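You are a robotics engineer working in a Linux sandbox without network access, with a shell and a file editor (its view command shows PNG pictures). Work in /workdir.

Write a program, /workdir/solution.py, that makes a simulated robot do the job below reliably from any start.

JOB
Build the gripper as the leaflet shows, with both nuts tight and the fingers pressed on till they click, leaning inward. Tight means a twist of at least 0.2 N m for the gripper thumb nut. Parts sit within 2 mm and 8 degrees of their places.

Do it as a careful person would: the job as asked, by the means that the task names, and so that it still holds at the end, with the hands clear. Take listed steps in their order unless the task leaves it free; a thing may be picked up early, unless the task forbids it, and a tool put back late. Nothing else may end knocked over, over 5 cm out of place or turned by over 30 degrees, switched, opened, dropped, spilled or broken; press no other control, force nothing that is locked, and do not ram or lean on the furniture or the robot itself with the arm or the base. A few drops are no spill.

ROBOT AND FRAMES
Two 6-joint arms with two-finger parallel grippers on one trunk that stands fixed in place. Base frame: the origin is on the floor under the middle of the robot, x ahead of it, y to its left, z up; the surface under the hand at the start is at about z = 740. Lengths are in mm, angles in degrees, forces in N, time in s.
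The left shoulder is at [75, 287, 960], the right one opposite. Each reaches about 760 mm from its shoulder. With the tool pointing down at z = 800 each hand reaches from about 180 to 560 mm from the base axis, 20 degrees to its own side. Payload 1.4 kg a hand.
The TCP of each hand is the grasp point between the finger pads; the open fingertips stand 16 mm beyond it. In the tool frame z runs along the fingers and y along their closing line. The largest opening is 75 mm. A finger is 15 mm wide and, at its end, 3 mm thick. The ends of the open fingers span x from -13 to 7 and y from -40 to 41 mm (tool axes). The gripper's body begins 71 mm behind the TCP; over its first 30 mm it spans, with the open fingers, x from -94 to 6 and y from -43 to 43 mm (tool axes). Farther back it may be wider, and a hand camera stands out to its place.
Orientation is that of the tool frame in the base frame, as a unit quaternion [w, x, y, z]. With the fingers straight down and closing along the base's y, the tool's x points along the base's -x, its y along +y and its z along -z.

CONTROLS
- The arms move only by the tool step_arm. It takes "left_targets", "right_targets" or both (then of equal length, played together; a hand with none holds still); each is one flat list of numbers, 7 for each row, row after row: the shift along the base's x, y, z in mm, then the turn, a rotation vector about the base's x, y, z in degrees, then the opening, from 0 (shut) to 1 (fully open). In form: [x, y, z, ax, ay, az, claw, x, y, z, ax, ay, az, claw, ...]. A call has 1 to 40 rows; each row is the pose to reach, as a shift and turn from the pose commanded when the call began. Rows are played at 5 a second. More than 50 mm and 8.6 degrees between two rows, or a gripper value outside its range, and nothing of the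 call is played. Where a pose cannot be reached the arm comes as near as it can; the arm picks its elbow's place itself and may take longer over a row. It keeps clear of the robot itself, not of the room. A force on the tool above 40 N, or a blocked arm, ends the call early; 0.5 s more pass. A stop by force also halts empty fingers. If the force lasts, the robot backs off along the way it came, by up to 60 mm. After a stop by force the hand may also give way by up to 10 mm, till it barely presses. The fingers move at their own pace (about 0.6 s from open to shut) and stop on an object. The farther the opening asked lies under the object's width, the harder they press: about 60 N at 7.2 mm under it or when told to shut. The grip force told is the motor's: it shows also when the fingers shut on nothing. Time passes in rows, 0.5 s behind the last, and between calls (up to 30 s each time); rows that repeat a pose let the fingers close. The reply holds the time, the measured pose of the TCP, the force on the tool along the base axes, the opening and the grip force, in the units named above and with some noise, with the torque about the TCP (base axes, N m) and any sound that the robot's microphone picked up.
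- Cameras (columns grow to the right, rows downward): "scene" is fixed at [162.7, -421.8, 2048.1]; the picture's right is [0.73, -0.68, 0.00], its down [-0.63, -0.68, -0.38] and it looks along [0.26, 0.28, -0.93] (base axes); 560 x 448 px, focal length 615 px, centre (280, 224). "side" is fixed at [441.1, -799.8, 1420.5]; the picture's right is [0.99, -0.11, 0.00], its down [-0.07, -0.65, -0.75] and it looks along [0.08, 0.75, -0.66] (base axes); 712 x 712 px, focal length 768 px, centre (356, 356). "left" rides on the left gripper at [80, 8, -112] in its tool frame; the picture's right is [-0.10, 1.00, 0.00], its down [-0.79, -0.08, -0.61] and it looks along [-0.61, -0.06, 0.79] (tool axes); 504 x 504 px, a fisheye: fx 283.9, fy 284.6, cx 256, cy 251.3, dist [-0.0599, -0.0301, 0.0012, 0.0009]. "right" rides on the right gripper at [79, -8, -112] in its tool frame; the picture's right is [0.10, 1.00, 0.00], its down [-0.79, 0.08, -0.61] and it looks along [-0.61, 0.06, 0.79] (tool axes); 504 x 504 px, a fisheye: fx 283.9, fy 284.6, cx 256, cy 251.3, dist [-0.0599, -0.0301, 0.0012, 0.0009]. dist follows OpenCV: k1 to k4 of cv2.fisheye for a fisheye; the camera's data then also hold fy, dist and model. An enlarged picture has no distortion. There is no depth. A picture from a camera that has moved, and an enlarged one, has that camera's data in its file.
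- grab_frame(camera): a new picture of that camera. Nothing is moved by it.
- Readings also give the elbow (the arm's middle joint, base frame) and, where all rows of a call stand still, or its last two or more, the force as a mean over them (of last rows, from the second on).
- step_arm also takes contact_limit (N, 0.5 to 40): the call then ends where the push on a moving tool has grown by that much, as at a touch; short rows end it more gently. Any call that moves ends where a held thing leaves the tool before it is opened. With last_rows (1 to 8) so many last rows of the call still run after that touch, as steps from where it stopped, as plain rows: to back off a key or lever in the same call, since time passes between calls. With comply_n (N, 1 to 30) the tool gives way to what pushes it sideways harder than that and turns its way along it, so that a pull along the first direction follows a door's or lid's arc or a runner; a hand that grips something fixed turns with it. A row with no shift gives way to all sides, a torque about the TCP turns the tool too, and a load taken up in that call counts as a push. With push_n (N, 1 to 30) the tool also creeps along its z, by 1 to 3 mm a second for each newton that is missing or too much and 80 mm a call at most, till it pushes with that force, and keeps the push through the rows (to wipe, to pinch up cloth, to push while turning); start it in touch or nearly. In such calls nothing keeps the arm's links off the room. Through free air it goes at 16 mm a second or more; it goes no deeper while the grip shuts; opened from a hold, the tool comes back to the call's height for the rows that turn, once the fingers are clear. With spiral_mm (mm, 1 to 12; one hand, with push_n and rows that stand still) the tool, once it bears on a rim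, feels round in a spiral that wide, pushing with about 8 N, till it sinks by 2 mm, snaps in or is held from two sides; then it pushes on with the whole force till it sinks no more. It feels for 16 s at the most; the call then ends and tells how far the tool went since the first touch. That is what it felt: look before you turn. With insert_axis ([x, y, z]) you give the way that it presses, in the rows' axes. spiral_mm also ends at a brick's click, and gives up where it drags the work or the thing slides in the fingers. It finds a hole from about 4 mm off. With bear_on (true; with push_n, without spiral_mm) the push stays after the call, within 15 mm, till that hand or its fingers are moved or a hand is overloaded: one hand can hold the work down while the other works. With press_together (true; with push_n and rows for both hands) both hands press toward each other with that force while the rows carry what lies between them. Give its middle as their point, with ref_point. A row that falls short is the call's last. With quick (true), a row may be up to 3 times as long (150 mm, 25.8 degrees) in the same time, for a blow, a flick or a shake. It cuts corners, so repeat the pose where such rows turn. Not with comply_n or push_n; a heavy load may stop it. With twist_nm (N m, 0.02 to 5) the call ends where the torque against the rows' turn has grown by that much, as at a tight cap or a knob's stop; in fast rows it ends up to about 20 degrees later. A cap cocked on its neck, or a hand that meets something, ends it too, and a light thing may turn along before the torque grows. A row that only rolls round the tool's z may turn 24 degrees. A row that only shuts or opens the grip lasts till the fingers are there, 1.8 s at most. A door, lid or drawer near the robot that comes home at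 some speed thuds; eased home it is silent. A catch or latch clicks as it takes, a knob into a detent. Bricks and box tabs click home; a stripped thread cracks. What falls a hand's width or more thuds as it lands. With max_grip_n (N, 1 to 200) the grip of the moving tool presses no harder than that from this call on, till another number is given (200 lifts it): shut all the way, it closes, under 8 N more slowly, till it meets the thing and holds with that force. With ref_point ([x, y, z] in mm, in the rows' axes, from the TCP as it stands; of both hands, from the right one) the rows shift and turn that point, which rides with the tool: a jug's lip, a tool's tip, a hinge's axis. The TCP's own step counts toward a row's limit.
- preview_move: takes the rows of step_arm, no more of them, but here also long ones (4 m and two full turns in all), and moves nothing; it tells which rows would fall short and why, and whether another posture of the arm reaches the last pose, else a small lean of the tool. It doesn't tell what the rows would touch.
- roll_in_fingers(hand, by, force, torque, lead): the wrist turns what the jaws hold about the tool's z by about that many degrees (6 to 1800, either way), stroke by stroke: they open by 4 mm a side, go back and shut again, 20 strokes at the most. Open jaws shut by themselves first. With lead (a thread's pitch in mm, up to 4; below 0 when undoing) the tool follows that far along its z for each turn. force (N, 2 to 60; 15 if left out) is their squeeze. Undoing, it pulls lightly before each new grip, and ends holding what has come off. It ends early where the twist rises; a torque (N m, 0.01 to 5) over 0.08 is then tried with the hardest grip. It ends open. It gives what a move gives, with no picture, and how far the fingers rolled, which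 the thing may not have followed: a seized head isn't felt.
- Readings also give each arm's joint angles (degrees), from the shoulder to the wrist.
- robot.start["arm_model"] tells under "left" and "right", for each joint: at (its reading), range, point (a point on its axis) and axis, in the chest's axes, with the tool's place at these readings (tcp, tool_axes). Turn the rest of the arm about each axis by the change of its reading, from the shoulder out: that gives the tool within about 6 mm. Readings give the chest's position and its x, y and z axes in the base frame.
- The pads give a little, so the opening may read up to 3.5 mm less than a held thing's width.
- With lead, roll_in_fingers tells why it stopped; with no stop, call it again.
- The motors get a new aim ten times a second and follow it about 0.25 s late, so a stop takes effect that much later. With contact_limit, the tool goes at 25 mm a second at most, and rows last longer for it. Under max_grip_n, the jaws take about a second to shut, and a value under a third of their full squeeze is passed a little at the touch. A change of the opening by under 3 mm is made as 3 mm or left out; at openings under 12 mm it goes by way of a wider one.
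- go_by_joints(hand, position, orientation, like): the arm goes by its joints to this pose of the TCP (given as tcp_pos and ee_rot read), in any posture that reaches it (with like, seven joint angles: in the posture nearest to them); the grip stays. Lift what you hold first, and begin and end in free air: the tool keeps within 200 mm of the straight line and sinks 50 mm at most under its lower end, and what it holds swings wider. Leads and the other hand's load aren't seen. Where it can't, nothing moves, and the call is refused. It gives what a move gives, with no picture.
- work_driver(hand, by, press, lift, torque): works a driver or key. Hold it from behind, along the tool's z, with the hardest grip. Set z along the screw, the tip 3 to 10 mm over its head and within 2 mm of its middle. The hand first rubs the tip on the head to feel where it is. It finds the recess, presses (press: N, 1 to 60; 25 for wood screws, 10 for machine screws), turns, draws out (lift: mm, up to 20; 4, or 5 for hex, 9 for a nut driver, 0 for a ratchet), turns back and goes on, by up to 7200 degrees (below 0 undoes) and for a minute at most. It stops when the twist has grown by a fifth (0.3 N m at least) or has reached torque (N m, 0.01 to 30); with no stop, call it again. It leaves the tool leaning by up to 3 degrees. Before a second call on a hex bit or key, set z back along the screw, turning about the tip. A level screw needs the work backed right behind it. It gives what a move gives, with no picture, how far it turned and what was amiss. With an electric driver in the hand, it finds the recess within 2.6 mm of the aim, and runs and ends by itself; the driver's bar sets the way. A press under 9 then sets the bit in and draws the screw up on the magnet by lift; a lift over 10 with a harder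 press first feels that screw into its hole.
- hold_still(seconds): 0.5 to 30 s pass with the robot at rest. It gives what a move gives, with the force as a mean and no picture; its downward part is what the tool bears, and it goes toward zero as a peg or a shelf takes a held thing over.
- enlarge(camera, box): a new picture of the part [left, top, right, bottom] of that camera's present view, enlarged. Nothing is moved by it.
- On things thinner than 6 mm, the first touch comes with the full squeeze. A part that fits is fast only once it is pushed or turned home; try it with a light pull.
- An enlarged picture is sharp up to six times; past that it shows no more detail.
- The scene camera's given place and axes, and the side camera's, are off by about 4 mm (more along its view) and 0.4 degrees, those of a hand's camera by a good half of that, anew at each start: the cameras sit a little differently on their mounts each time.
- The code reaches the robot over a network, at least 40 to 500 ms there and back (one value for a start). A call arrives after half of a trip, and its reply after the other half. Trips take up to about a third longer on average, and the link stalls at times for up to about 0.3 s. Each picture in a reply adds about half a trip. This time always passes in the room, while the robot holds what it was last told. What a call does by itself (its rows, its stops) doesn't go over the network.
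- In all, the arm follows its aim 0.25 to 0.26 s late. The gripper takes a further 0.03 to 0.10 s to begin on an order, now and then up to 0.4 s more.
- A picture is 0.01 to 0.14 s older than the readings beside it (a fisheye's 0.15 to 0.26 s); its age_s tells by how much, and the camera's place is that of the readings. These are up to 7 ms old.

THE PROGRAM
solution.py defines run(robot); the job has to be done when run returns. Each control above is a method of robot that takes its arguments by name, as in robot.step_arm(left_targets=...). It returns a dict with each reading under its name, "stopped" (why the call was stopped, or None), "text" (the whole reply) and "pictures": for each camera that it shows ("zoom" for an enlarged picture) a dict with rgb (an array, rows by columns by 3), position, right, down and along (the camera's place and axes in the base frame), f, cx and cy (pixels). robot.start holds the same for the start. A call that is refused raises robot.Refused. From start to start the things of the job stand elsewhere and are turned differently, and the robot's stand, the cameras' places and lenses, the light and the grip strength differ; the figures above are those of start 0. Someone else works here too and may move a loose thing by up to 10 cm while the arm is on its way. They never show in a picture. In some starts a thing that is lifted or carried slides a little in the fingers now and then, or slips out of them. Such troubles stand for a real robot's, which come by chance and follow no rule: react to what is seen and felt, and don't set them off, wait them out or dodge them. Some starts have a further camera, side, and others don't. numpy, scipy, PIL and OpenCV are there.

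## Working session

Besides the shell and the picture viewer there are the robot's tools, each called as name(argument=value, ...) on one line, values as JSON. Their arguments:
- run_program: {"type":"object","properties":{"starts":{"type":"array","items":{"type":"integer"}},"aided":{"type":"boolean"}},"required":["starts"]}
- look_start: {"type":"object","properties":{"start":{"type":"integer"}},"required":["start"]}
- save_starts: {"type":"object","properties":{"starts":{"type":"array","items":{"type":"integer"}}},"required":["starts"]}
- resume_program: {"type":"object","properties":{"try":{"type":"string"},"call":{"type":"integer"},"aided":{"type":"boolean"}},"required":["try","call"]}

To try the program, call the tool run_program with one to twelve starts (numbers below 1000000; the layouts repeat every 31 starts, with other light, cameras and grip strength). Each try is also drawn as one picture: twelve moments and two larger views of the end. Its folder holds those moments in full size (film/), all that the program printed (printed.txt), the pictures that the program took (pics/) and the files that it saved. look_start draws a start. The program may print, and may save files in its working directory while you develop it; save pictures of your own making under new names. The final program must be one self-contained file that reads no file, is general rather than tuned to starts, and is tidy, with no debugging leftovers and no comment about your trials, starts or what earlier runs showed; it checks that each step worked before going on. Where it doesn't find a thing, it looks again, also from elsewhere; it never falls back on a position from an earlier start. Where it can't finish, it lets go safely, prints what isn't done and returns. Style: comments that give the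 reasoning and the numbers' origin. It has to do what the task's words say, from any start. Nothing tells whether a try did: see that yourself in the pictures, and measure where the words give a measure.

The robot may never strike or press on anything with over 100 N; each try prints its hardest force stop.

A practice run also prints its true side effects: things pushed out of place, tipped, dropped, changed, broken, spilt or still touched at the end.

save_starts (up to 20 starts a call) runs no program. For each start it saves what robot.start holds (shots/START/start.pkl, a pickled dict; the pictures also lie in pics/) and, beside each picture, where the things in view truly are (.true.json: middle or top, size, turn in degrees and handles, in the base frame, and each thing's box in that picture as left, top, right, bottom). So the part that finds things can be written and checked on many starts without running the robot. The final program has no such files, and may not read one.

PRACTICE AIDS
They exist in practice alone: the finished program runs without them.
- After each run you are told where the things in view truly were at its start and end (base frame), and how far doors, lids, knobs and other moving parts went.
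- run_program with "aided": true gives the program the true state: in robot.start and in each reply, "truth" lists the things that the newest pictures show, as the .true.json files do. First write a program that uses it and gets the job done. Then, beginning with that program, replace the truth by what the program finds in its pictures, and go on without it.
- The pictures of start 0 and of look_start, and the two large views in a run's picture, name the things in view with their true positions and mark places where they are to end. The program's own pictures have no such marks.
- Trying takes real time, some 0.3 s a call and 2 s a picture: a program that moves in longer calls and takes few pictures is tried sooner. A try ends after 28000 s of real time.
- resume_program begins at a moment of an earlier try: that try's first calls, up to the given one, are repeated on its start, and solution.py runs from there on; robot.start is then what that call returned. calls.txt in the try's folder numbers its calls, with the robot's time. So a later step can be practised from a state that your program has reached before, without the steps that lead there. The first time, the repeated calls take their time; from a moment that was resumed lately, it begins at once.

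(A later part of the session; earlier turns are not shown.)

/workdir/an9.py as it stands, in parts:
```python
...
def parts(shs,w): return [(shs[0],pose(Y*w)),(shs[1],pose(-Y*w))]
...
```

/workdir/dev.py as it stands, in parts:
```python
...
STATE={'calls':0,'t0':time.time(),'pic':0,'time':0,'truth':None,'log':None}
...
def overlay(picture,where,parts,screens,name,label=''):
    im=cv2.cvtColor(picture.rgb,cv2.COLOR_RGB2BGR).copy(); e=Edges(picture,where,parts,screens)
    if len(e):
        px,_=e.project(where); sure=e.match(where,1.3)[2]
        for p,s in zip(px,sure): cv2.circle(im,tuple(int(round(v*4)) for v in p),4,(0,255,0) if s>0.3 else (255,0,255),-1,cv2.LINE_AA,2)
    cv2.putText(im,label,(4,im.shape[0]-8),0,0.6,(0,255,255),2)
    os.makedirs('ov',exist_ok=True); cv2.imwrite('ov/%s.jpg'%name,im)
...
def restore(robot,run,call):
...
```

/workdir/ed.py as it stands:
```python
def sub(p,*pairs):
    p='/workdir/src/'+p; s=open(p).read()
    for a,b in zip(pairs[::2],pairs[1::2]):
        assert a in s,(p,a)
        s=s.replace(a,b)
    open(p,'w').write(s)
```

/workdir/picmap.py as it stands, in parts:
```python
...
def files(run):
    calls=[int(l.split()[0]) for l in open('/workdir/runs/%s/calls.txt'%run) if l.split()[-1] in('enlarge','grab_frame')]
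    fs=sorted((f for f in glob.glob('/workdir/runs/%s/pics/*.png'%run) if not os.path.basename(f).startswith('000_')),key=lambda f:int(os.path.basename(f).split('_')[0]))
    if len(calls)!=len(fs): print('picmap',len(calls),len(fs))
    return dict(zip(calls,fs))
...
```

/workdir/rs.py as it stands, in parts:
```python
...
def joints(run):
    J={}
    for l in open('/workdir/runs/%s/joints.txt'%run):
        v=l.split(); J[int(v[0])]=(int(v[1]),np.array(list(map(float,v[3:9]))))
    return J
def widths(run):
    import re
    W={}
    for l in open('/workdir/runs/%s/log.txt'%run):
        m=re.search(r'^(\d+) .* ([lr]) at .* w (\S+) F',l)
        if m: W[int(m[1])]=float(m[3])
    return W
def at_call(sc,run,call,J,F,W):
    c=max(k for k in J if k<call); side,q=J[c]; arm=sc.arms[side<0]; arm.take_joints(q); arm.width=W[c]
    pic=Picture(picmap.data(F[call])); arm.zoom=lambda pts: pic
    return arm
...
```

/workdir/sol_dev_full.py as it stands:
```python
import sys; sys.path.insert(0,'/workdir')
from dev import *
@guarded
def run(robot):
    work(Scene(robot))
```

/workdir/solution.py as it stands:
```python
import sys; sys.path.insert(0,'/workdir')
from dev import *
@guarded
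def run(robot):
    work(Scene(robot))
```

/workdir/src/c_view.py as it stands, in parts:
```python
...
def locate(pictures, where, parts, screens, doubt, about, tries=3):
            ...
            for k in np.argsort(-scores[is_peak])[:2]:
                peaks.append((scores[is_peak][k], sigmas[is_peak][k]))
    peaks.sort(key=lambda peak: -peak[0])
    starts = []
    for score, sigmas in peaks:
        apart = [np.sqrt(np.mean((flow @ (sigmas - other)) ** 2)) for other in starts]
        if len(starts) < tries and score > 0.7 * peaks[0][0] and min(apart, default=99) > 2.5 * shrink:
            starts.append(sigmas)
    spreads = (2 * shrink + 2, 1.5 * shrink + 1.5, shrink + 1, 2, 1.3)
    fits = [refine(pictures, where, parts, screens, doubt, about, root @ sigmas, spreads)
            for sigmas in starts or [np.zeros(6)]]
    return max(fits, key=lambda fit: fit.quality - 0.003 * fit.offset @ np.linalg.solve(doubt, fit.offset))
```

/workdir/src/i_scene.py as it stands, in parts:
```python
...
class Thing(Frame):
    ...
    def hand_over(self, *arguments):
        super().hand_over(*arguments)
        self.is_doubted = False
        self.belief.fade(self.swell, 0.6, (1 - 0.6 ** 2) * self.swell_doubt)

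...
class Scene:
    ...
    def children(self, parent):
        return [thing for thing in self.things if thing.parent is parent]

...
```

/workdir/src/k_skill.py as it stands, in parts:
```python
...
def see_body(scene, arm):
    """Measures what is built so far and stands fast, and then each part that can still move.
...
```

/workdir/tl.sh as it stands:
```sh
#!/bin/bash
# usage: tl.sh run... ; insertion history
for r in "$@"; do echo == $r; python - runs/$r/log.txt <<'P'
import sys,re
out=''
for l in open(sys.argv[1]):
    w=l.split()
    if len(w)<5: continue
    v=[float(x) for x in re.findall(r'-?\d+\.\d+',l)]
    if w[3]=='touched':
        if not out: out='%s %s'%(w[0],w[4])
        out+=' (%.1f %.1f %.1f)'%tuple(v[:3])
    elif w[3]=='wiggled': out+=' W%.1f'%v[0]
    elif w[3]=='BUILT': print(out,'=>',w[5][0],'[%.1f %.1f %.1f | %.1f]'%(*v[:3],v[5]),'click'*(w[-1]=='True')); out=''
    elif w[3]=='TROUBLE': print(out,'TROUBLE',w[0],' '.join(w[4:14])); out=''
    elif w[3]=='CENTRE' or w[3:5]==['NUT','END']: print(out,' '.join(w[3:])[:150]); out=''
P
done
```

View /workdir/pics/m.png

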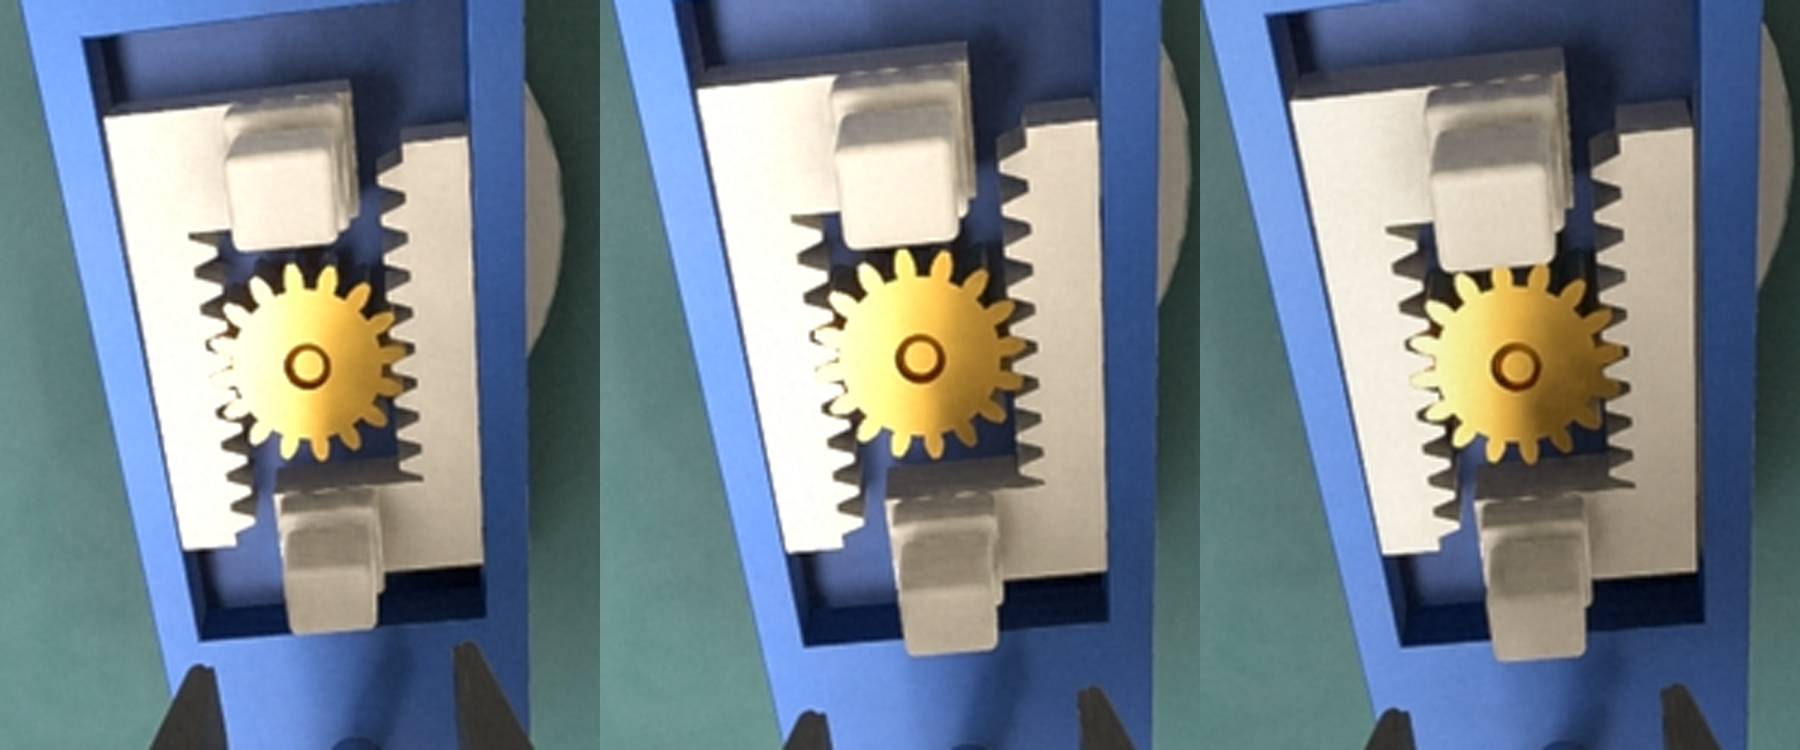

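```bash
cd /workdir && cat > t1.py <<'EOF'
from rs import *
import c_view, i_scene
run='037_start1017'; J=joints(run); F=picmap.files(run); W=widths(run)
sc=restore(None,run,678)
os.chdir('/workdir/tmp'); STATE['log']=sys.stdout
for c in (680,690,698,717):
    arm=at_call(sc,run,c,J,F,W); see_body(sc,arm)
seat=[s for s in sc.seats.values() if s.part is None][0]; th=sc.children(seat.arm)[0]; seat.part=th; seat.arm.held_width=None
th.hand_over(sc.body,seat.pose,np.zeros((6,6)),SEATED)
arm=at_call(sc,run,724,J,F,W)
old=c_view.refine; k=[0]
def refine(pictures, where, parts, screens, doubt, about, offset=np.zeros(6), spreads=(4, 3, 2, 1.3)):
    f=old(pictures, where, parts, screens, doubt, about, offset, spreads)
    if len(parts)==1 and parts[0][0] is SHAPES['slider']:
        k[0]+=1; print('   start',offset,'->',f.offset,f.quality,f.count,spreads); overlay(pictures[0],f.where,parts,screens,'r%d'%k[0])
    return f
c_view.refine=refine
try: see_body(sc,arm)
except Trouble as e: print(e)
EOF
python t1.py | tail -12 | cut -c1-220; ls tmp/ov/r*
```

```text
678 t714 r2   m186 body +5  q 0.58 n 217 d [-0.10 0.24 -0.11 0.00 0.05 -0.01] sd [0.13 0.15 0.16] sw -0.0% cpu 0.1
678 t714 r2   m187 pinion +0  q 0.81 n 78 d [-0.23 0.08 -0.00 0.01 0.05 0.07] sd [0.11 0.16 0.26] sw 0.3% cpu 0.1
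678 t714 r2   m188 slider +0  q 0.69 n 341 d [-0.05 -0.04 0.06 0.03 0.13 -0.03] sd [0.10 0.12 0.19] sw 0.1% cpu 0.1
678 t714 r2   m189 body +5  q 0.68 n 287 d [-0.35 -0.23 -0.07 -0.01 0.01 -0.03] sd [0.15 0.16 0.19] sw -0.0% cpu 0.1
678 t714 r2   m190 pinion +0  q 0.81 n 125 d [-0.37 -0.02 0.06 0.00 0.05 0.05] sd [0.12 0.16 0.31] sw 0.3% cpu 0.1
   start [0. 0. 0. 0. 0. 0.] -> [-0.1   0.28  0.21  0.29  0.02 -0.09] 0.6799622178077698 342 (6, 4.5, 3, 2, 1.3)
   start [0. 0. 0. 0. 0. 0.] -> [-0.08  0.3   0.38  0.52 -0.08 -0.08] 0.6795262694358826 346 (6, 4.5, 3, 2, 1.3)
678 t714 r2   m191 slider +0  q 0.68 n 342 d [-0.10 -0.04 0.06 -0.00 0.05 -0.02] sd [0.11 0.13 0.24] sw 0.0% cpu 0.1
   start [-0.02  0.64  0.15 -0.03  0.01 -0.33] -> [ 0.55 -0.94 -0.87  0.34 -0.31  4.36] 0.4590308964252472 332 (6, 4.5, 3, 2, 1.3)
   start [ 0.05  0.76  0.02 -0.14  0.01 -0.34] -> [ 0.92 -1.03 -1.47  1.33 -0.84  4.9 ] 0.472651869058609 302 (6, 4.5, 3, 2, 1.3)
678 t714 r2   m192 slider +0  q 0.46 n 332 NONE d [0.00 0.00 0.00 0.00 0.00 0.00] sd [0.38 0.69 1.39] sw -0.1% cpu 0.1
a slider has left its guide
tmp/ov/r1.jpg
tmp/ov/r2.jpg
tmp/ov/r3.jpg
tmp/ov/r4.jpg
```

```bash
cd /workdir && python - <<'EOF'
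from ed import sub
sub('c_view.py','''    spreads = (2 * shrink + 2, 1.5 * shrink + 1.5, shrink + 1, 2, 1.3)
    fits = [refine(pictures, where, parts, screens, doubt, about, root @ sigmas, spreads)
            for sigmas in starts or [np.zeros(6)]]
''','''    # Among close edges, such as teeth, a wide reach may lead a good start astray, so the best one
    # is also tried without.
    starts, spreads = starts or [np.zeros(6)], (2 * shrink + 2, 1.5 * shrink + 1.5, shrink + 1, 2, 1.3)
    fits = [refine(pictures, where, parts, screens, doubt, about, root @ sigmas, spreads[first:])
            for sigmas, first in [(starts[0], 2), *product(starts, [0])]]
''')
EOF
python t1.py | tail -8 | cut -c1-220; python rs.py 037_start1017 594 596 605 609 619 put 633 | cut -c1-200 | tail -3; ./tl.sh 037_start1019 037_start1020 | cut -c1-200 | tail -70
```

```text
   start [0. 0. 0. 0. 0. 0.] -> [-0.07  0.27  0.42  0.68 -0.1  -0.08] 0.6877415776252747 344 (3, 2, 1.3)
   start [0. 0. 0. 0. 0. 0.] -> [-0.08  0.27  0.4   0.67 -0.09 -0.09] 0.6883600950241089 344 (6, 4.5, 3, 2, 1.3)
678 t714 r3   m191 slider +0  q 0.68 n 342 d [-0.10 -0.04 0.06 -0.00 0.05 -0.02] sd [0.11 0.13 0.24] sw 0.0% cpu 0.2
   start [-0.02  0.64  0.15 -0.03  0.01 -0.33] -> [ 0.36  0.52 -0.17  0.09  0.01  0.23] 0.6500468254089355 418 (3, 2, 1.3)
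   start [-0.02  0.64  0.15 -0.03  0.01 -0.33] -> [ 0.48 -0.92 -0.75  0.32 -0.34  4.35] 0.4578987658023834 333 (6, 4.5, 3, 2, 1.3)
   start [ 0.05  0.76  0.02 -0.14  0.01 -0.34] -> [ 0.39  0.52 -0.22  0.08 -0.02  0.27] 0.6539652347564697 407 (3, 2, 1.3)
   start [ 0.05  0.76  0.02 -0.14  0.01 -0.34] -> [ 0.92 -1.02 -1.45  1.35 -0.86  4.9 ] 0.47457653284072876 302 (6, 4.5, 3, 2, 1.3)
678 t714 r3   m192 slider +0  q 0.65 n 418 d [0.40 -0.19 0.08 0.04 -0.01 0.08] sd [0.16 0.27 0.52] sw 0.1% cpu 0.2
633 t624 r3   m151 slider +0  q 0.70 n 333 d [-0.25 -0.09 0.09 -0.01 0.03 -0.09] sd [0.11 0.12 0.26] sw -0.1% cpu 0.1
633 t624 r3   m152 slider +0  q 0.66 n 339 d [0.54 0.66 -0.20 -0.12 0.31 0.12] sd [0.16 0.24 0.53] sw -0.2% cpu 0.1
0.6508893966674805 [('slider', np.float64(25.7)), ('slider', np.float64(-25.4))]
== 037_start1019
171 servo (0.1 0.4 0.8) => T [0.0 0.1 0.0 | 0.0] 
237 spacer (0.6 0.9 1.8) => T [0.1 -0.1 0.0 | -0.0] 
307 spacer (0.0 -0.1 0.8) => T [-0.1 -0.2 -0.0 | -0.1] 
423 frame (0.1 0.1 0.2) => T [-0.7 1.4 -0.4 | -0.1] 
489 pinion (1.5 -0.6 8.4) W9.5 (0.4 1.1 -1.1) => T [-0.2 0.6 -0.1 | -0.1] 
562 slider (1.2 -0.6 -0.1) => T [0.9 -0.4 0.1 | -0.8] 
628 slider (0.6 -0.7 0.1) => T [0.2 -0.1 0.0 | 0.1] 
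 TROUBLE 653 it slipped out of the fingers
778 cover (0.7 -0.1 18.0) W-0.0 (-0.6 -0.4 18.4) W15.0 (-0.9 0.7 -0.7) => T [-0.4 0.2 0.0 | -0.2] 
862 nut (1.5 -0.2 4.3) W-0.0 (-0.9 0.7 -1.4) NUT END [0.18 0.38 -7.52] 2232.77 body [296.30 3.97] 60.01
 TROUBLE 1020 it slipped out of the fingers
1091 nut (-0.0 1.0 -0.0) NUT END [0.22 0.25 -6.04] 2219.13 body [297.45 2.65] 56.49
1282 finger (0.1 -0.1 -0.8) => T [-0.7 -1.1 -0.3 | -0.3] click
1450 finger (0.8 -0.9 -0.2) => T [0.2 -0.2 -0.0 | 0.1] click
1522 tip (1.9 2.9 -10.8) => T [2.6 4.4 0.1 | 0.6] 
 => T [0.9 2.2 1.6 | 0.6] 
1607 tip (0.1 -1.6 2.9) => T [0.6 0.8 -0.0 | 0.1] 
1682 tip (0.5 0.0 18.2) W14.1 (-0.0 0.4 -1.4) => T [0.6 0.2 -0.0 | 0.5] 
 CENTRE 0.42 [array([ 19.95, 0.31, 110.82]), array([-16.9 , -0.29, 111.7 ])]
== 037_start1020
173 servo (0.4 -0.9 0.1) => T [0.3 0.5 -0.8 | -0.4] 
 TROUBLE 188 the spacer isn't where it was
279 spacer (-0.2 -0.2 -0.0) => T [-0.2 -0.1 0.0 | 0.1] 
352 spacer (1.3 0.3 -0.4) => T [0.1 0.4 0.0 | 0.0] 
468 frame (0.1 0.0 0.2) => T [0.1 0.1 -0.0 | 0.0] 
537 pinion (1.5 -0.2 -0.4) => T [0.5 0.2 0.1 | -0.1] 
601 slider (-0.6 -0.3 -0.8) => T [-0.3 0.1 0.0 | 0.1] 
670 slider (0.3 -0.9 -0.3) => T [0.1 -0.4 0.1 | -0.5] 
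780 cover (0.1 0.8 5.6) W6.6 (0.3 0.5 -0.9) => T [0.1 0.1 0.0 | -0.3] 
844 nut (1.2 2.1 4.8) W0.2 (1.2 3.0 4.7) W-0.3 (0.3 2.3 4.7) W0.1 (-0.7 -0.4 -1.0) NUT END [-0.04 -0.15 -7.46] 2213.98 body [317.48 -0.02] -89.85
1053 nut (0.6 2.5 4.8) W-0.4 (0.0 -0.3 -0.8) NUT END [0.02 -0.04 -7.62] 2194.83 body [316.66 1.27] -91.19
1245 finger (0.1 -0.3 -0.1) => T [0.2 -0.6 -0.1 | 0.1] click
1367 finger (1.2 2.5 13.5) W0.0 (0.9 -0.3 1.2) => T [0.2 -0.1 -0.0 | -0.0] click
1453 tip (-0.0 0.1 20.1) W9.8 (-0.2 1.9 0.3) => T [0.3 0.5 0.4 | -0.1] 
1537 tip (1.6 2.2 22.9) W-0.1 (0.4 -0.7 21.7) W8.3 (1.4 2.2 2.2) => T [0.3 -1.5 9.1 | 0.9] 
 => T [-0.5 1.0 4.6 | 1.0] 
1614 tip (0.6 2.0 2.3) => T [0.0 0.1 0.1 | -0.2] 
 CENTRE 1.29 [array([ 16.99, 0.48, 112.77]), array([-21.58, 0.07, 112.26])]
 CENTRE -0.42 [array([ 15.56, 0.49, 112.81]), array([-19.6 , -0.01, 112.09])]
```

```bash
cd /workdir; for d in runs/*/; do n=$(wc -l < $d/calls.txt 2>/dev/null); s=${d##*start}; s=${s%/}; [ "${n:-0}" -gt 900 ] && echo -n "$(basename $d):L$((s%31)):$n "; done; echo; sed -n 1,400p src/j_plan.py
```

```text
019_start0:L0:967 020_start11:L11:1239 022_start5:L5:1206 023_start11:L11:1609 023_start5:L5:1721 025_start992:L0:1898 025_start993:L1:2019 025_start994:L2:2051 025_start995:L3:2797 028_start1002:L10:1160 030_start1002:L10:2325 030_start996:L4:4969 031_start1004:L12:1507 031_start1005:L13:2010 031_start1007:L15:2137 031_start1008:L16:2189 034_start1008:L16:904 035_start1009:L17:1760 035_start1010:L18:1356 035_start1012:L20:1550 035_start1013:L21:1598 035_start1014:L22:1456 035_start1016:L24:1517 036_start1009:L17:1100 037_start1017:L25:1691 037_start1019:L27:1715 037_start1020:L28:1658 037_start1022:L30:2354 037_start1041:L18:1998 037_start1045:L22:1548 
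from i_scene import *
# ---------------------------------------------------------------------------------------------
# Planning: which hand takes a part how, and where it is put down on the way if it has to be
# regripped, turned over or passed to the other hand
# ---------------------------------------------------------------------------------------------
TRANSFER_COST = 12.0      # in the units of Arm.strain
# Places on the mat between the robot and the trays, the handiest first.
SPOTS = [(450, 0)] + [(x, side * y) for x, y in ((340, 190), (310, 280), (345, 350), (295, 200), (300, 390))
                      for side in (1, -1)]
HAND_CORNERS = np.vstack([apply(place, shape.corners) for shape, place in hand_shapes(np.eye(4), 0)])
ON_JAW = np.arange(len(HAND_CORNERS)) < len(HAND_CORNERS) - len(PALM.corners) - len(CAMERA_ARM.corners)
HAND_BULK = np.array([*product((-94, -43, 8), (-50, 0, 50), (-62, -105)), *product((-26, 6), (-25, 25), [-20]),
                      *product((-94, -10), (-34, 34), (-150, -200)), *product((45, 104), (-24, 24), (-102, -137))])


def lowest(tools, openings):
    """The height of the hand's lowest corner, and of its lowest corner behind the jaws' ends."""
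    up = tools[..., 2, :3]
    heights = up @ HAND_CORNERS.T - np.abs(up[..., 1:2]) * np.asarray(openings)[..., None] / 2 * ON_JAW
    heights = heights + tools[..., 2, 3:]
    return heights.min(-1), heights[..., HAND_CORNERS[:, 2] < -40].min(-1)


def grazes(scene, thing, tools):
    """A quick test for many tool poses: whether the hand's bulk comes near the boxes round the
    other things, which are entered in a map of heights with cells of 10 mm."""
    heights, origin = np.zeros((100, 160)), np.array([0, -800])
    for other in scene.things:
        if other is not thing and other.parent is not thing:
            corners = apply(other.pose, other.shape.corners)
            (x0, y0), (x1, y1) = (np.clip((p[:2] - origin) // 10, 0, 160).astype(int)
                                  for p in (corners.min(0) - 15, corners.max(0) + 25))
            heights[x0:x1, y0:y1] = np.maximum(heights[x0:x1, y0:y1], corners[:, 2].max() + 15)
    x, y, z = np.moveaxis(tools[..., :3, :3] @ HAND_BULK.T + tools[..., :3, 3:], -2, 0)
    cells = [np.clip((p - first) // 10, 0, count - 1).astype(int)
             for p, first, count in zip((x, y), origin, heights.shape)]
    return (z < heights[cells[0], cells[1]]).any(-1)


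def tilt_of(tools):
    return np.degrees(np.arccos(np.clip(-tools[..., 2, 2], -1, 1)))


def way_out(tool):
    """Up, as nearly as the jaws can go without rubbing on what lies between them."""
    return unit(Z - tool[:3, 1] * tool[2, 1])


def posture_costs(arm, tools, widths, floor, rise, most_tilt=62):
    """What it costs to grip at these tool poses and to rise from there; inf where it can't be done."""
    costs = np.full(tools.shape[:-2], np.inf)
    ends, backs = lowest(tools, np.minimum(widths + 8, MOST_OPENING))
    tilts = tilt_of(tools)
    fine = (ends > floor + 0.9) & (backs > floor + 5) & (tilts < most_tilt + 0.5)
    raised = tools[fine]
    raised[:, 2, 3] += rise
    offsets = arm.offsets
    costs[fine] = (np.maximum(arm.strain(tools[fine], offsets), arm.strain(raised, offsets))
                   + tilts[fine] / 15 + np.maximum(floor + 2.2 - ends[fine], 0)
                   + np.maximum(floor + 12 - backs[fine], 0) / 3)
    return costs


def best_opening(tool, width, obstacles):
    """The opening that leaves the most room to both the part and its neighbours, and that room."""
    room, margin = -np.inf, None
    for trial in np.minimum((8, 5.5, 3.5, 2.5), (MOST_OPENING - width) / 2):
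        if min(trial, 6) > room:
            left = min(trial, clearance(hand_shapes(tool, width + 2 * trial), obstacles, 6))
            # Nothing else may get between the jaws, such as the rim of a tray.
            closing = [jaw for off in np.arange(0.7, trial, 2) for jaw in hand_shapes(tool, width + 2 * off)[:2]]
            if left > 0 and clearance(closing, obstacles, 0.1) < 0:
                left = 0
            room, margin = max((room, margin), (left, trial), key=lambda pair: pair[0])
    return width + 2 * margin, room


def crowding(tool, width, obstacles):
    room = best_opening(tool, width, obstacles)[1]
    return np.inf if room < 0.8 else 1.5 * max(4.5 - room, 0) + 4 * max(2 - room, 0)


class Transfer:
    """One pick and place. alike is the turn that makes the thing's pose the one meant here; goal
    is the number of the goal that is reached, or None if the thing is only laid down, at place."""

    def __init__(self, thing, arm, alike, grasp, width, pinch, goal, place, cost):
        self.thing, self.arm, self.alike, self.grasp, self.width = thing, arm, alike, grasp, width
        self.pinch, self.axis = pinch
        self.goal, self.place, self.cost = goal, place, cost


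def free_spots(scene, thing):
    room = Shape([cylinder(0, 0, 2 * max(thing.shape.radius, 45) + 20, 0, 60)], pitch=10)
    others = scene.obstacles(thing, *scene.children(thing))
    return [p for p in SPOTS if clearance([(room, level(*p, MAT_Z))], others, 1) > 0][:7]


def waypoints(scene, thing, finishing):
    """For each arm and grasp: the least cost of going on by way of a free spot on the mat, and the
    pose in which the part is then let go. finishing is the cost of going straight to the goal."""
    kind = thing.kind
    grasps, widths, costs, _, _, beside = kind.grasps
    spots = free_spots(scene, thing)
    rests = kind.rests[:1 if scene.children(thing) else None]
    places = np.array([level(*spot, MAT_Z, yaw) @ rest
                       for spot in spots for rest in rests for yaw in range(0, 360, 15)])
    tools = places[:, None] @ grasps
    taking = np.array([posture_costs(arm, tools, widths, MAT_Z, 30) for arm in scene.arms])
    # Where the jaws reach under the part, it is let go up to 5 mm over the mat.
    ends, backs = lowest(tools, np.minimum(widths + 8, MOST_OPENING))
    drops = np.clip(np.maximum(MAT_Z + 2.2 - ends, MAT_Z + 6 - backs), 0, 5)
    tools[..., 2, 3] += drops
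    laying = np.array([posture_costs(arm, tools, widths, MAT_Z, 30) for arm in scene.arms]) + drops
    # A round part on its side might roll away.
    laying += 15 * kind.is_round * (np.abs(places[:, 2, 2:3]) < 0.9)
    is_barred = np.isfinite(np.minimum(taking, laying)).any(0)
    is_barred[is_barred] = grazes(scene, thing, tools[is_barred])
    taking[:, is_barred] = laying[:, is_barred] = np.inf
    # A part that is let go 10 or 20 degrees off its rest drops onto it. The hand can lean only
    # some 40 degrees near the mat, so some can't be turned over otherwise.
    choices = np.c_[np.arange(len(grasps)), beside]
    onward = np.full(finishing.shape, np.inf)
    for _ in range(3):
        rest_of_way = (taking + (costs + np.minimum(finishing, onward))[:, None]).min((0, 2))
        total = laying + rest_of_way[:, None] + TRANSFER_COST
        tipped = total.min(1)[:, choices] + [0, 8, 8, 25, 25]
        onward = tipped.min(2)
    used = choices[np.arange(len(grasps)), tipped.argmin(2)]
    where = np.take_along_axis(total.argmin(1), used, 1)
    return onward, tools[where, used] @ np.linalg.inv(grasps)


def plan(scene, thing, goals, rise):
    """The first transfer of the cheapest way to one of the goals, which are entered from rise mm
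    above. None if there is no way."""
    kind, arms = thing.kind, scene.arms
    grasps, widths, costs, pinches, firm, _ = kind.grasps
    picks, puts = (thing.pose @ kind.alike)[:, None] @ grasps, np.array(goals)[:, None] @ grasps
    floor = scene.floor(apply(thing.pose, thing.shape.middle))
    picking = np.array([posture_costs(arm, picks, widths, floor, 25) for arm in arms]) + costs
    putting = np.array([posture_costs(arm, puts, widths, MAT_Z, rise + 15, kind.tilt) for arm in arms])
    putting += np.where(firm, tilt_of(puts) / 8, np.inf)
    known = {}

    def checked(costs_of_arms, tools, which, grasp):
        """Adds the cost of nearness to other things, which takes time, and so only when asked."""
        key = (id(tools), which, grasp)
        if key in known:
            return True
        others = scene.obstacles(thing, *(scene.children(thing) if tools is puts else []))
        known[key] = crowding(tools[which, grasp], widths[grasp], others)
        costs_of_arms[:, which, grasp] += known[key]
        return False

    def cheapest(onward):
        while True:
            total = picking.min(1) + np.minimum(putting.min(1), onward)
            arm, grasp = np.unravel_index(total.argmin(), total.shape)
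            if not np.isfinite(total[arm, grasp]):
                return None
            source, goal = picking[arm, :, grasp].argmin(), putting[arm, :, grasp].argmin()
            if putting[arm, goal, grasp] > onward[arm, grasp]:
                goal = None
            if checked(picking, picks, source, grasp) and (goal is None or checked(putting, puts, goal, grasp)):
                return total[arm, grasp], arm, source, grasp, goal

    best, places = cheapest(np.full((2, len(grasps)), np.inf)), None
    if (best is None or best[0] > TRANSFER_COST + 4) and free_spots(scene, thing):
        for arm, goal, grasp in np.argwhere(putting < putting.min() + 8)[:400]:
            checked(putting, puts, goal, grasp)
        onward, places = waypoints(scene, thing, putting.min(1))
        best = cheapest(onward)
    if best is None:
        return None
    cost, arm, source, grasp, goal = best
    return Transfer(thing, arms[arm], kind.alike[source], grasps[grasp], widths[grasp], pinches[grasp], goal,
                    places[arm, grasp] if goal is None else goals[goal], cost)


def within_reach(arm, tool):
    """The pose, drawn toward the shoulder as far as the elbow needs."""
    for _ in range(30):
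        if arm.chain.inverse(tool)[1] - max(arm.offsets[2], 0) > 17:
            break
        tool = shifted(tool, 5 * unit((arm.chain.shoulder - tool[:3, 3]) * [1, 1, 0]))
    return tool


def travel(scene, arm, tool, opening=None, pace=1.0):
    """From free air to free air: up no higher than needed, so that a part that slips falls gently,
    over by the joints, and down."""
    held = scene.children(arm)
    load = [part for thing in held for part in scene.shapes_of(thing, thing.local)]
    obstacles = scene.obstacles(*held, *(part for thing in held for part in scene.children(thing)))
    tops = [apply(place, shape.corners)[:, 2].max() for shape, place in obstacles]
    width = max(arm.width, opening or 0)

    def room(at, enough):
        shapes = hand_shapes(at, width) + [(shape, at @ place) for shape, place in load]
        low = min(apply(place, shape.corners)[:, 2].min() for shape, place in shapes)
        near = [obstacle for obstacle, top in zip(obstacles, tops) if top > low - enough]
        return min(low - MAT_Z - TRAY_FLOOR, clearance(shapes, near, enough))

    if arm.is_adrift:
        arm.renew_aim()
    start, least, best = arm.pose, 15.0, None
    lower, upper = sorted((start[2, 3], tool[2, 3]))
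    for height in (lower, *(upper + 20 * np.arange(10))):
        ends = [within_reach(arm, shifted(p, Z * max(height - p[2, 3], 0))) for p in (start, tool)]
        first, last = (arm.joints_for(p) for p in ends)
        count = int(max(norm(gap(*ends)[:3]) / 12, np.abs(last - first).max() / 5)) + 2
        # At speed the tool strays some 8 mm from its path, and a held part may tip by as much; near
        # the ends it is slow and may have less room.
        lack = 0.0
        for share in sorted(np.linspace(0, 1, count + 1)[1:-1], key=lambda s: abs(s - 0.5)):
            need = min(24 if held else 16, 7 + 3 * count * min(share, 1 - share))
            lack = max(lack, need - room(arm.links(first + (last - first) * share)[-1], need))
            if lack > least:
                break
        else:
            least, best = max(lack - 1, 0), (first, last, count)
        if lack == 0:
            break
    if best is None:
        raise Trouble(f"there is no free way for the {arm.hand} hand")
    note("way", least)
    first, last, count = best
    goal = arm.joints_for(tool)
    easing = [first + (last - first) * s for s in (0.5 / count, 1 - 0.5 / count)]
    # A heavy load hangs some 25 mm under the aim, so the aim keeps its lead.
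    lead = (arm.aim - arm.q) * (arm.load > 0)
    arm.play(lead + [first, first, *easing, last, last, (last + goal) / 2, goal], opening, pace, rest=1)

bash: runs/015_start11//calls.txt: No such file or directory
bash: runs/015_start5//calls.txt: No such file or directory
```

```bash
cd /workdir && cp sol_dev_full.py solution.py && python -c "
import dev" && rm -rf src_bak9 && cp -r src src_bak9 && df -h . | tail -1 && du -sh runs
```

```text
/dev/vda        252G   13G   69G  16% /
11G	runs
```

run_program(starts=[1060,1061,1062,1063,1068,1073])

```text
start 1060: the program ran to its end; ended at 1941 s after 1703 calls; force stops 0; side effects: none; picture: runs/039_start1060/film.png
truly, at the start (base frame, mm): gripper body middle [524.0, -119.0, 784.0], turned 163.0 degrees; servo motor middle [545.0, 80.0, 770.0], turned -90.0 degrees; guide frame middle [618.0, 145.0, 752.0], turned -90.0 degrees; brass pinion middle [547.0, 154.0, 749.0], turned 77.0 degrees; slotted cover middle [622.0, -345.0, 755.0], turned -90.0 degrees; brass spacer middle [545.0, 225.0, 750.0], turned -90.0 degrees; toothed slider middle [479.0, 166.0, 759.0], turned -90.0 degrees; rubber fingertip middle [506.0, -379.0, 757.0], turned -112.0 degrees; brass spacer middle [477.0, 225.0, 750.0], turned -90.0 degrees; toothed slider middle [462.0, 74.0, 759.0], turned -43.0 degrees; rubber fingertip middle [519.0, -252.0, 757.0], turned -130.0 degrees; gripper thumb nut middle [545.0, -420.0, 751.0], turned -90.0 degrees; gripper finger middle [549.0, -310.0, 754.0], turned 56.0 degrees; gripper thumb nut middle [477.0, -420.0, 751.0], turned -90.0 degrees; gripper finger middle [477.0, -277.0, 772.0], turned -90.0 degrees; gripper drive tray middle [550.0, 145.0, 746.0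], turned -90.0 degrees
truly, at the end (base frame, mm): gripper body middle [317.0, -1.0, 784.0], turned -93.0 degrees; servo motor middle [317.0, 9.0, 782.0], turned -93.0 degrees; guide frame middle [317.0, -2.0, 801.0], turned -93.0 degrees; brass pinion middle [317.0, -1.0, 803.0], turned -22.0 degrees; slotted cover middle [317.0, -2.0, 812.0], turned 87.0 degrees; brass spacer middle [320.0, 65.0, 786.0], turned 110.0 degrees; toothed slider middle [324.0, -5.0, 814.0], turned -93.0 degrees; rubber fingertip middle [317.0, -18.0, 865.0], turned -93.0 degrees; brass spacer middle [314.0, -68.0, 786.0], turned -108.0 degrees; toothed slider middle [310.0, 2.0, 814.0], turned 88.0 degrees; rubber fingertip middle [318.0, 16.0, 865.0], turned -92.0 degrees; gripper thumb nut middle [314.0, -67.0, 822.0], turned 150.0 degrees; gripper finger middle [318.0, 22.0, 844.0], turned 88.0 degrees; gripper thumb nut middle [320.0, 65.0, 822.0], turned 43.0 degrees; gripper finger middle [316.0, -24.0, 844.0], turned -93.0 degrees; gripper drive tray middle [550.0, 145.0, 746.0], turned -90.0 degrees
something is in the left hand's way
The gripper is built.
calls 1703 real 2574 cpu 145

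start 1061: the program ran to its end; ended at 1827 s after 1690 calls; force stops 0; side effects: none; picture: runs/039_start1061/film.png
truly, at the start (base frame, mm): gripper body middle [466.0, 34.0, 784.0], turned 23.0 degrees; servo motor middle [545.0, 230.0, 770.0], turned -90.0 degrees; guide frame middle [618.0, 295.0, 752.0], turned -90.0 degrees; brass pinion middle [526.0, 289.0, 749.0], turned 172.0 degrees; slotted cover middle [622.0, -195.0, 755.0], turned -90.0 degrees; brass spacer middle [545.0, 375.0, 750.0], turned -90.0 degrees; toothed slider middle [479.0, 316.0, 759.0], turned -90.0 degrees; rubber fingertip middle [510.0, -215.0, 757.0], turned -145.0 degrees; brass spacer middle [477.0, 375.0, 750.0], turned -90.0 degrees; toothed slider middle [482.0, 207.0, 759.0], turned 12.0 degrees; rubber fingertip middle [640.0, -93.0, 757.0], turned -25.0 degrees; gripper thumb nut middle [557.0, -188.0, 751.0], turned 102.0 degrees; gripper finger middle [552.0, -234.0, 754.0], turned -16.0 degrees; gripper thumb nut middle [504.0, -121.0, 751.0], turned -149.0 degrees; gripper finger middle [493.0, -164.0, 754.0], turned -2.0 degrees; gripper finger tray middle [550.0, -195.0, 746.0], turned -90.0 degrees
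truly, at the end (base frame, mm): gripper body middle [319.0, 3.0, 784.0], turned -97.0 degrees; servo motor middle [320.0, 12.0, 782.0], turned -97.0 degrees; guide frame middle [319.0, 3.0, 801.0], turned 82.0 degrees; brass pinion middle [319.0, 3.0, 803.0], turned 128.0 degrees; slotted cover middle [319.0, 2.0, 812.0], turned 83.0 degrees; brass spacer middle [327.0, 69.0, 786.0], turned 147.0 degrees; toothed slider middle [313.0, 7.0, 814.0], turned 83.0 degrees; rubber fingertip middle [317.0, -15.0, 865.0], turned -97.0 degrees; brass spacer middle [310.0, -62.0, 786.0], turned -117.0 degrees; toothed slider middle [326.0, -2.0, 814.0], turned -97.0 degrees; rubber fingertip middle [322.0, 20.0, 865.0], turned -97.0 degrees; gripper thumb nut middle [327.0, 68.0, 822.0], turned -44.0 degrees; gripper finger middle [316.0, -20.0, 844.0], turned -97.0 degrees; gripper thumb nut middle [310.0, -63.0, 822.0], turned -125.0 degrees; gripper finger middle [322.0, 26.0, 844.0], turned 83.0 degrees; gripper finger tray middle [550.0, -195.0, 746.0], turned -90.0 degrees
the finger isn't where it was
The gripper is built.
calls 1690 real 2466 cpu 157

start 1062: the program ran to its end; ended at 1981 s after 1839 calls; force stops 0; side effects: none; picture: runs/039_start1062/film.png
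truly, at the start (base frame, mm): gripper body middle [474.0, 3.0, 784.0], turned -150.0 degrees; servo motor middle [558.0, 169.0, 770.0], turned 63.0 degrees; guide frame middle [618.0, 245.0, 752.0], turned -90.0 degrees; brass pinion middle [545.0, 243.0, 749.0], turned -90.0 degrees; slotted cover middle [622.0, -245.0, 755.0], turned -90.0 degrees; brass spacer middle [545.0, 325.0, 750.0], turned -90.0 degrees; toothed slider middle [479.0, 266.0, 759.0], turned -90.0 degrees; rubber fingertip middle [555.0, -324.0, 757.0], turned -35.0 degrees; brass spacer middle [477.0, 325.0, 750.0], turned -90.0 degrees; toothed slider middle [479.0, 178.0, 759.0], turned -90.0 degrees; rubber fingertip middle [509.0, -157.0, 757.0], turned 16.0 degrees; gripper thumb nut middle [563.0, -164.0, 751.0], turned 94.0 degrees; gripper finger middle [522.0, -199.0, 754.0], turned 52.0 degrees; gripper thumb nut middle [483.0, -306.0, 751.0], turned 46.0 degrees; gripper finger middle [477.0, -177.0, 772.0], turned -90.0 degrees; gripper finger tray middle [550.0, -245.0, 746.0], turned -90.0 degrees
truly, at the end (base frame, mm): gripper body middle [310.0, 7.0, 784.0], turned -98.0 degrees; servo motor middle [312.0, 17.0, 782.0], turned -98.0 degrees; guide frame middle [311.0, 7.0, 801.0], turned -98.0 degrees; brass pinion middle [311.0, 7.0, 803.0], turned 168.0 degrees; slotted cover middle [311.0, 7.0, 812.0], turned 82.0 degrees; brass spacer middle [320.0, 72.0, 786.0], turned 178.0 degrees; toothed slider middle [305.0, 13.0, 814.0], turned 81.0 degrees; rubber fingertip middle [308.0, -11.0, 865.0], turned 81.0 degrees; brass spacer middle [301.0, -59.0, 786.0], turned -107.0 degrees; toothed slider middle [317.0, 2.0, 814.0], turned -99.0 degrees; rubber fingertip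 middle [313.0, 25.0, 865.0], turned 81.0 degrees; gripper thumb nut middle [320.0, 72.0, 822.0], turned 105.0 degrees; gripper finger middle [314.0, 31.0, 844.0], turned 81.0 degrees; gripper thumb nut middle [301.0, -58.0, 822.0], turned 161.0 degrees; gripper finger middle [307.0, -17.0, 844.0], turned -99.0 degrees; gripper drive tray middle [550.0, 245.0, 746.0], turned -90.0 degrees
The gripper is built.
calls 1839 real 2767 cpu 148

start 1063: the program ran to its end; ended at 2296 s after 1837 calls; force stops 1, the hardest at 40 N; side effects: none; picture: runs/039_start1063/film.png
truly, at the start (base frame, mm): gripper body middle [557.0, 13.0, 784.0], turned 27.0 degrees; servo motor middle [545.0, 180.0, 770.0], turned -90.0 degrees; guide frame middle [618.0, 245.0, 752.0], turned -90.0 degrees; brass pinion middle [545.0, 243.0, 749.0], turned -90.0 degrees; slotted cover middle [622.0, -245.0, 755.0], turned -90.0 degrees; brass spacer middle [545.0, 325.0, 750.0], turned -90.0 degrees; toothed slider middle [479.0, 266.0, 759.0], turned -90.0 degrees; rubber fingertip middle [545.0, -250.0, 757.0], turned -90.0 degrees; brass spacer middle [477.0, 325.0, 750.0], turned -90.0 degrees; toothed slider middle [479.0, 178.0, 759.0], turned -90.0 degrees; rubber fingertip middle [490.0, -248.0, 757.0], turned 83.0 degrees; gripper thumb nut middle [545.0, -320.0, 751.0], turned -90.0 degrees; gripper finger middle [545.0, -177.0, 772.0], turned -90.0 degrees; gripper thumb nut middle [477.0, -320.0, 751.0], turned -90.0 degrees; gripper finger middle [509.0, -159.0, 754.0], turned 66.0 degrees; gripper finger tray middle [550.0, -245.0, 746.0], turned -90.0 degrees
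truly, at the end (base frame, mm): gripper body middle [317.0, -4.0, 784.0], turned 79.0 degrees; servo motor middle [315.0, -13.0, 782.0], turned 79.0 degrees; guide frame middle [318.0, -4.0, 801.0], turned -101.0 degrees; brass pinion middle [317.0, -4.0, 803.0], turned -171.0 degrees; slotted cover middle [317.0, -4.0, 812.0], turned 79.0 degrees; brass spacer middle [305.0, -69.0, 786.0], turned -153.0 degrees; toothed slider middle [312.0, 2.0, 814.0], turned 80.0 degrees; rubber fingertip middle [321.0, 14.0, 865.0], turned -101.0 degrees; brass spacer middle [330.0, 60.0, 786.0], turned -123.0 degrees; toothed slider middle [323.0, -9.0, 814.0], turned -100.0 degrees; rubber fingertip middle [314.0, -22.0, 865.0], turned 80.0 degrees; gripper thumb nut middle [330.0, 61.0, 822.0], turned -36.0 degrees; gripper finger middle [322.0, 20.0, 844.0], turned 80.0 degrees; gripper thumb nut middle [305.0, -69.0, 822.0], turned -19.0 degrees; gripper finger middle [313.0, -27.0, 844.0], turned -100.0 degrees; gripper finger tray middle [550.0, -245.0, 746.0], turned -90.0 degrees
it slipped out of the fingers
it slipped out of the fingers
the right arm was stopped: stopped in row 1 (right hand): the force on the tool passed its limit at 40 N (the readings are from after the stop); the commanded pose is now the measured one
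The gripper is built.
calls 1837 real 2942 cpu 156

start 1068: the program ran to its end; ended at 1980 s after 1790 calls; force stops 0; side effects: none; picture: runs/039_start1068/film.png
truly, at the start (base frame, mm): gripper body middle [549.0, -27.0, 784.0], turned 173.0 degrees; servo motor middle [545.0, 180.0, 770.0], turned -90.0 degrees; guide frame middle [618.0, 245.0, 752.0], turned -90.0 degrees; brass pinion middle [545.0, 243.0, 749.0], turned -90.0 degrees; slotted cover middle [622.0, -245.0, 755.0], turned -90.0 degrees; brass spacer middle [545.0, 325.0, 750.0], turned -90.0 degrees; toothed slider middle [479.0, 266.0, 759.0], turned -90.0 degrees; rubber fingertip middle [442.0, -193.0, 757.0], turned -74.0 degrees; brass spacer middle [477.0, 325.0, 750.0], turned -90.0 degrees; toothed slider middle [479.0, 178.0, 759.0], turned -90.0 degrees; rubber fingertip middle [541.0, -284.0, 757.0], turned 116.0 degrees; gripper thumb nut middle [545.0, -320.0, 751.0], turned -90.0 degrees; gripper finger middle [557.0, -213.0, 754.0], turned 80.0 degrees; gripper thumb nut middle [477.0, -320.0, 751.0], turned -90.0 degrees; gripper finger middle [463.0, -152.0, 754.0], turned 83.0 degrees; gripper finger tray middle [550.0, -245.0, 746.0], turned -90.0 degrees
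truly, at the end (base frame, mm): gripper body middle [298.0, -8.0, 784.0], turned -117.0 degrees; servo motor middle [303.0, 1.0, 782.0], turned -117.0 degrees; guide frame middle [299.0, -8.0, 801.0], turned -117.0 degrees; brass pinion middle [299.0, -7.0, 803.0], turned 154.0 degrees; slotted cover middle [299.0, -8.0, 812.0], turned 63.0 degrees; brass spacer middle [329.0, 51.0, 786.0], turned 94.0 degrees; toothed slider middle [304.0, -14.0, 814.0], turned -117.0 degrees; rubber fingertip middle [308.0, 8.0, 865.0], turned 62.0 degrees; brass spacer middle [268.0, -66.0, 786.0], turned -127.0 degrees; toothed slider middle [295.0, -1.0, 814.0], turned 62.0 degrees; rubber fingertip middle [291.0, -23.0, 865.0], turned -116.0 degrees; gripper thumb nut middle [329.0, 51.0, 822.0], turned -78.0 degrees; gripper finger middle [310.0, 13.0, 844.0], turned 62.0 degrees; gripper thumb nut middle [268.0, -66.0, 822.0], turned 3.0 degrees; gripper finger middle [289.0, -28.0, 844.0], turned -116.0 degrees; gripper finger tray middle [550.0, -245.0, 746.0], turned -90.0 degrees
the slider isn't where it was
The gripper is built.
calls 1790 real 2599 cpu 147

start 1073: the program ran to its end; ended at 2001 s after 1789 calls; force stops 0; side effects: none; picture: runs/039_start1073/film.png
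truly, at the start (base frame, mm): gripper body middle [533.0, 90.0, 784.0], turned 123.0 degrees; servo motor middle [545.0, 280.0, 770.0], turned -90.0 degrees; guide frame middle [618.0, 345.0, 752.0], turned -90.0 degrees; brass pinion middle [559.0, 343.0, 749.0], turned 165.0 degrees; slotted cover middle [622.0, -145.0, 755.0], turned -90.0 degrees; brass spacer middle [545.0, 425.0, 750.0], turned -90.0 degrees; toothed slider middle [479.0, 366.0, 759.0], turned -90.0 degrees; rubber fingertip middle [509.0, -71.0, 757.0], turned -164.0 degrees; brass spacer middle [477.0, 425.0, 750.0], turned -90.0 degrees; toothed slider middle [479.0, 278.0, 759.0], turned -90.0 degrees; rubber fingertip middle [549.0, -117.0, 757.0], turned 72.0 degrees; gripper thumb nut middle [583.0, -41.0, 751.0], turned 77.0 degrees; gripper finger middle [545.0, -77.0, 772.0], turned -90.0 degrees; gripper thumb nut middle [560.0, -236.0, 751.0], turned 144.0 degrees; gripper finger middle [487.0, -120.0, 754.0], turned -115.0 degrees; gripper drive tray middle [550.0, 345.0, 746.0], turned -90.0 degrees
truly, at the end (base frame, mm): gripper body middle [312.0, -1.0, 784.0], turned 85.0 degrees; servo motor middle [312.0, -11.0, 782.0], turned 85.0 degrees; guide frame middle [312.0, -1.0, 801.0], turned -95.0 degrees; brass pinion middle [312.0, -1.0, 803.0], turned 44.0 degrees; slotted cover middle [312.0, -1.0, 812.0], turned 85.0 degrees; brass spacer middle [306.0, -67.0, 786.0], turned 20.0 degrees; toothed slider middle [306.0, 3.0, 814.0], turned 86.0 degrees; rubber fingertip middle [314.0, 17.0, 865.0], turned -94.0 degrees; brass spacer middle [317.0, 64.0, 786.0], turned -95.0 degrees; toothed slider middle [319.0, -5.0, 814.0], turned -94.0 degrees; rubber fingertip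 middle [311.0, -18.0, 865.0], turned 86.0 degrees; gripper thumb nut middle [307.0, -67.0, 822.0], turned -158.0 degrees; gripper finger middle [314.0, 22.0, 844.0], turned 86.0 degrees; gripper thumb nut middle [317.0, 65.0, 822.0], turned 159.0 degrees; gripper finger middle [311.0, -24.0, 844.0], turned -94.0 degrees; gripper finger tray middle [550.0, -145.0, 746.0], turned -90.0 degrees
The gripper is built.
calls 1789 real 2791 cpu 145
```

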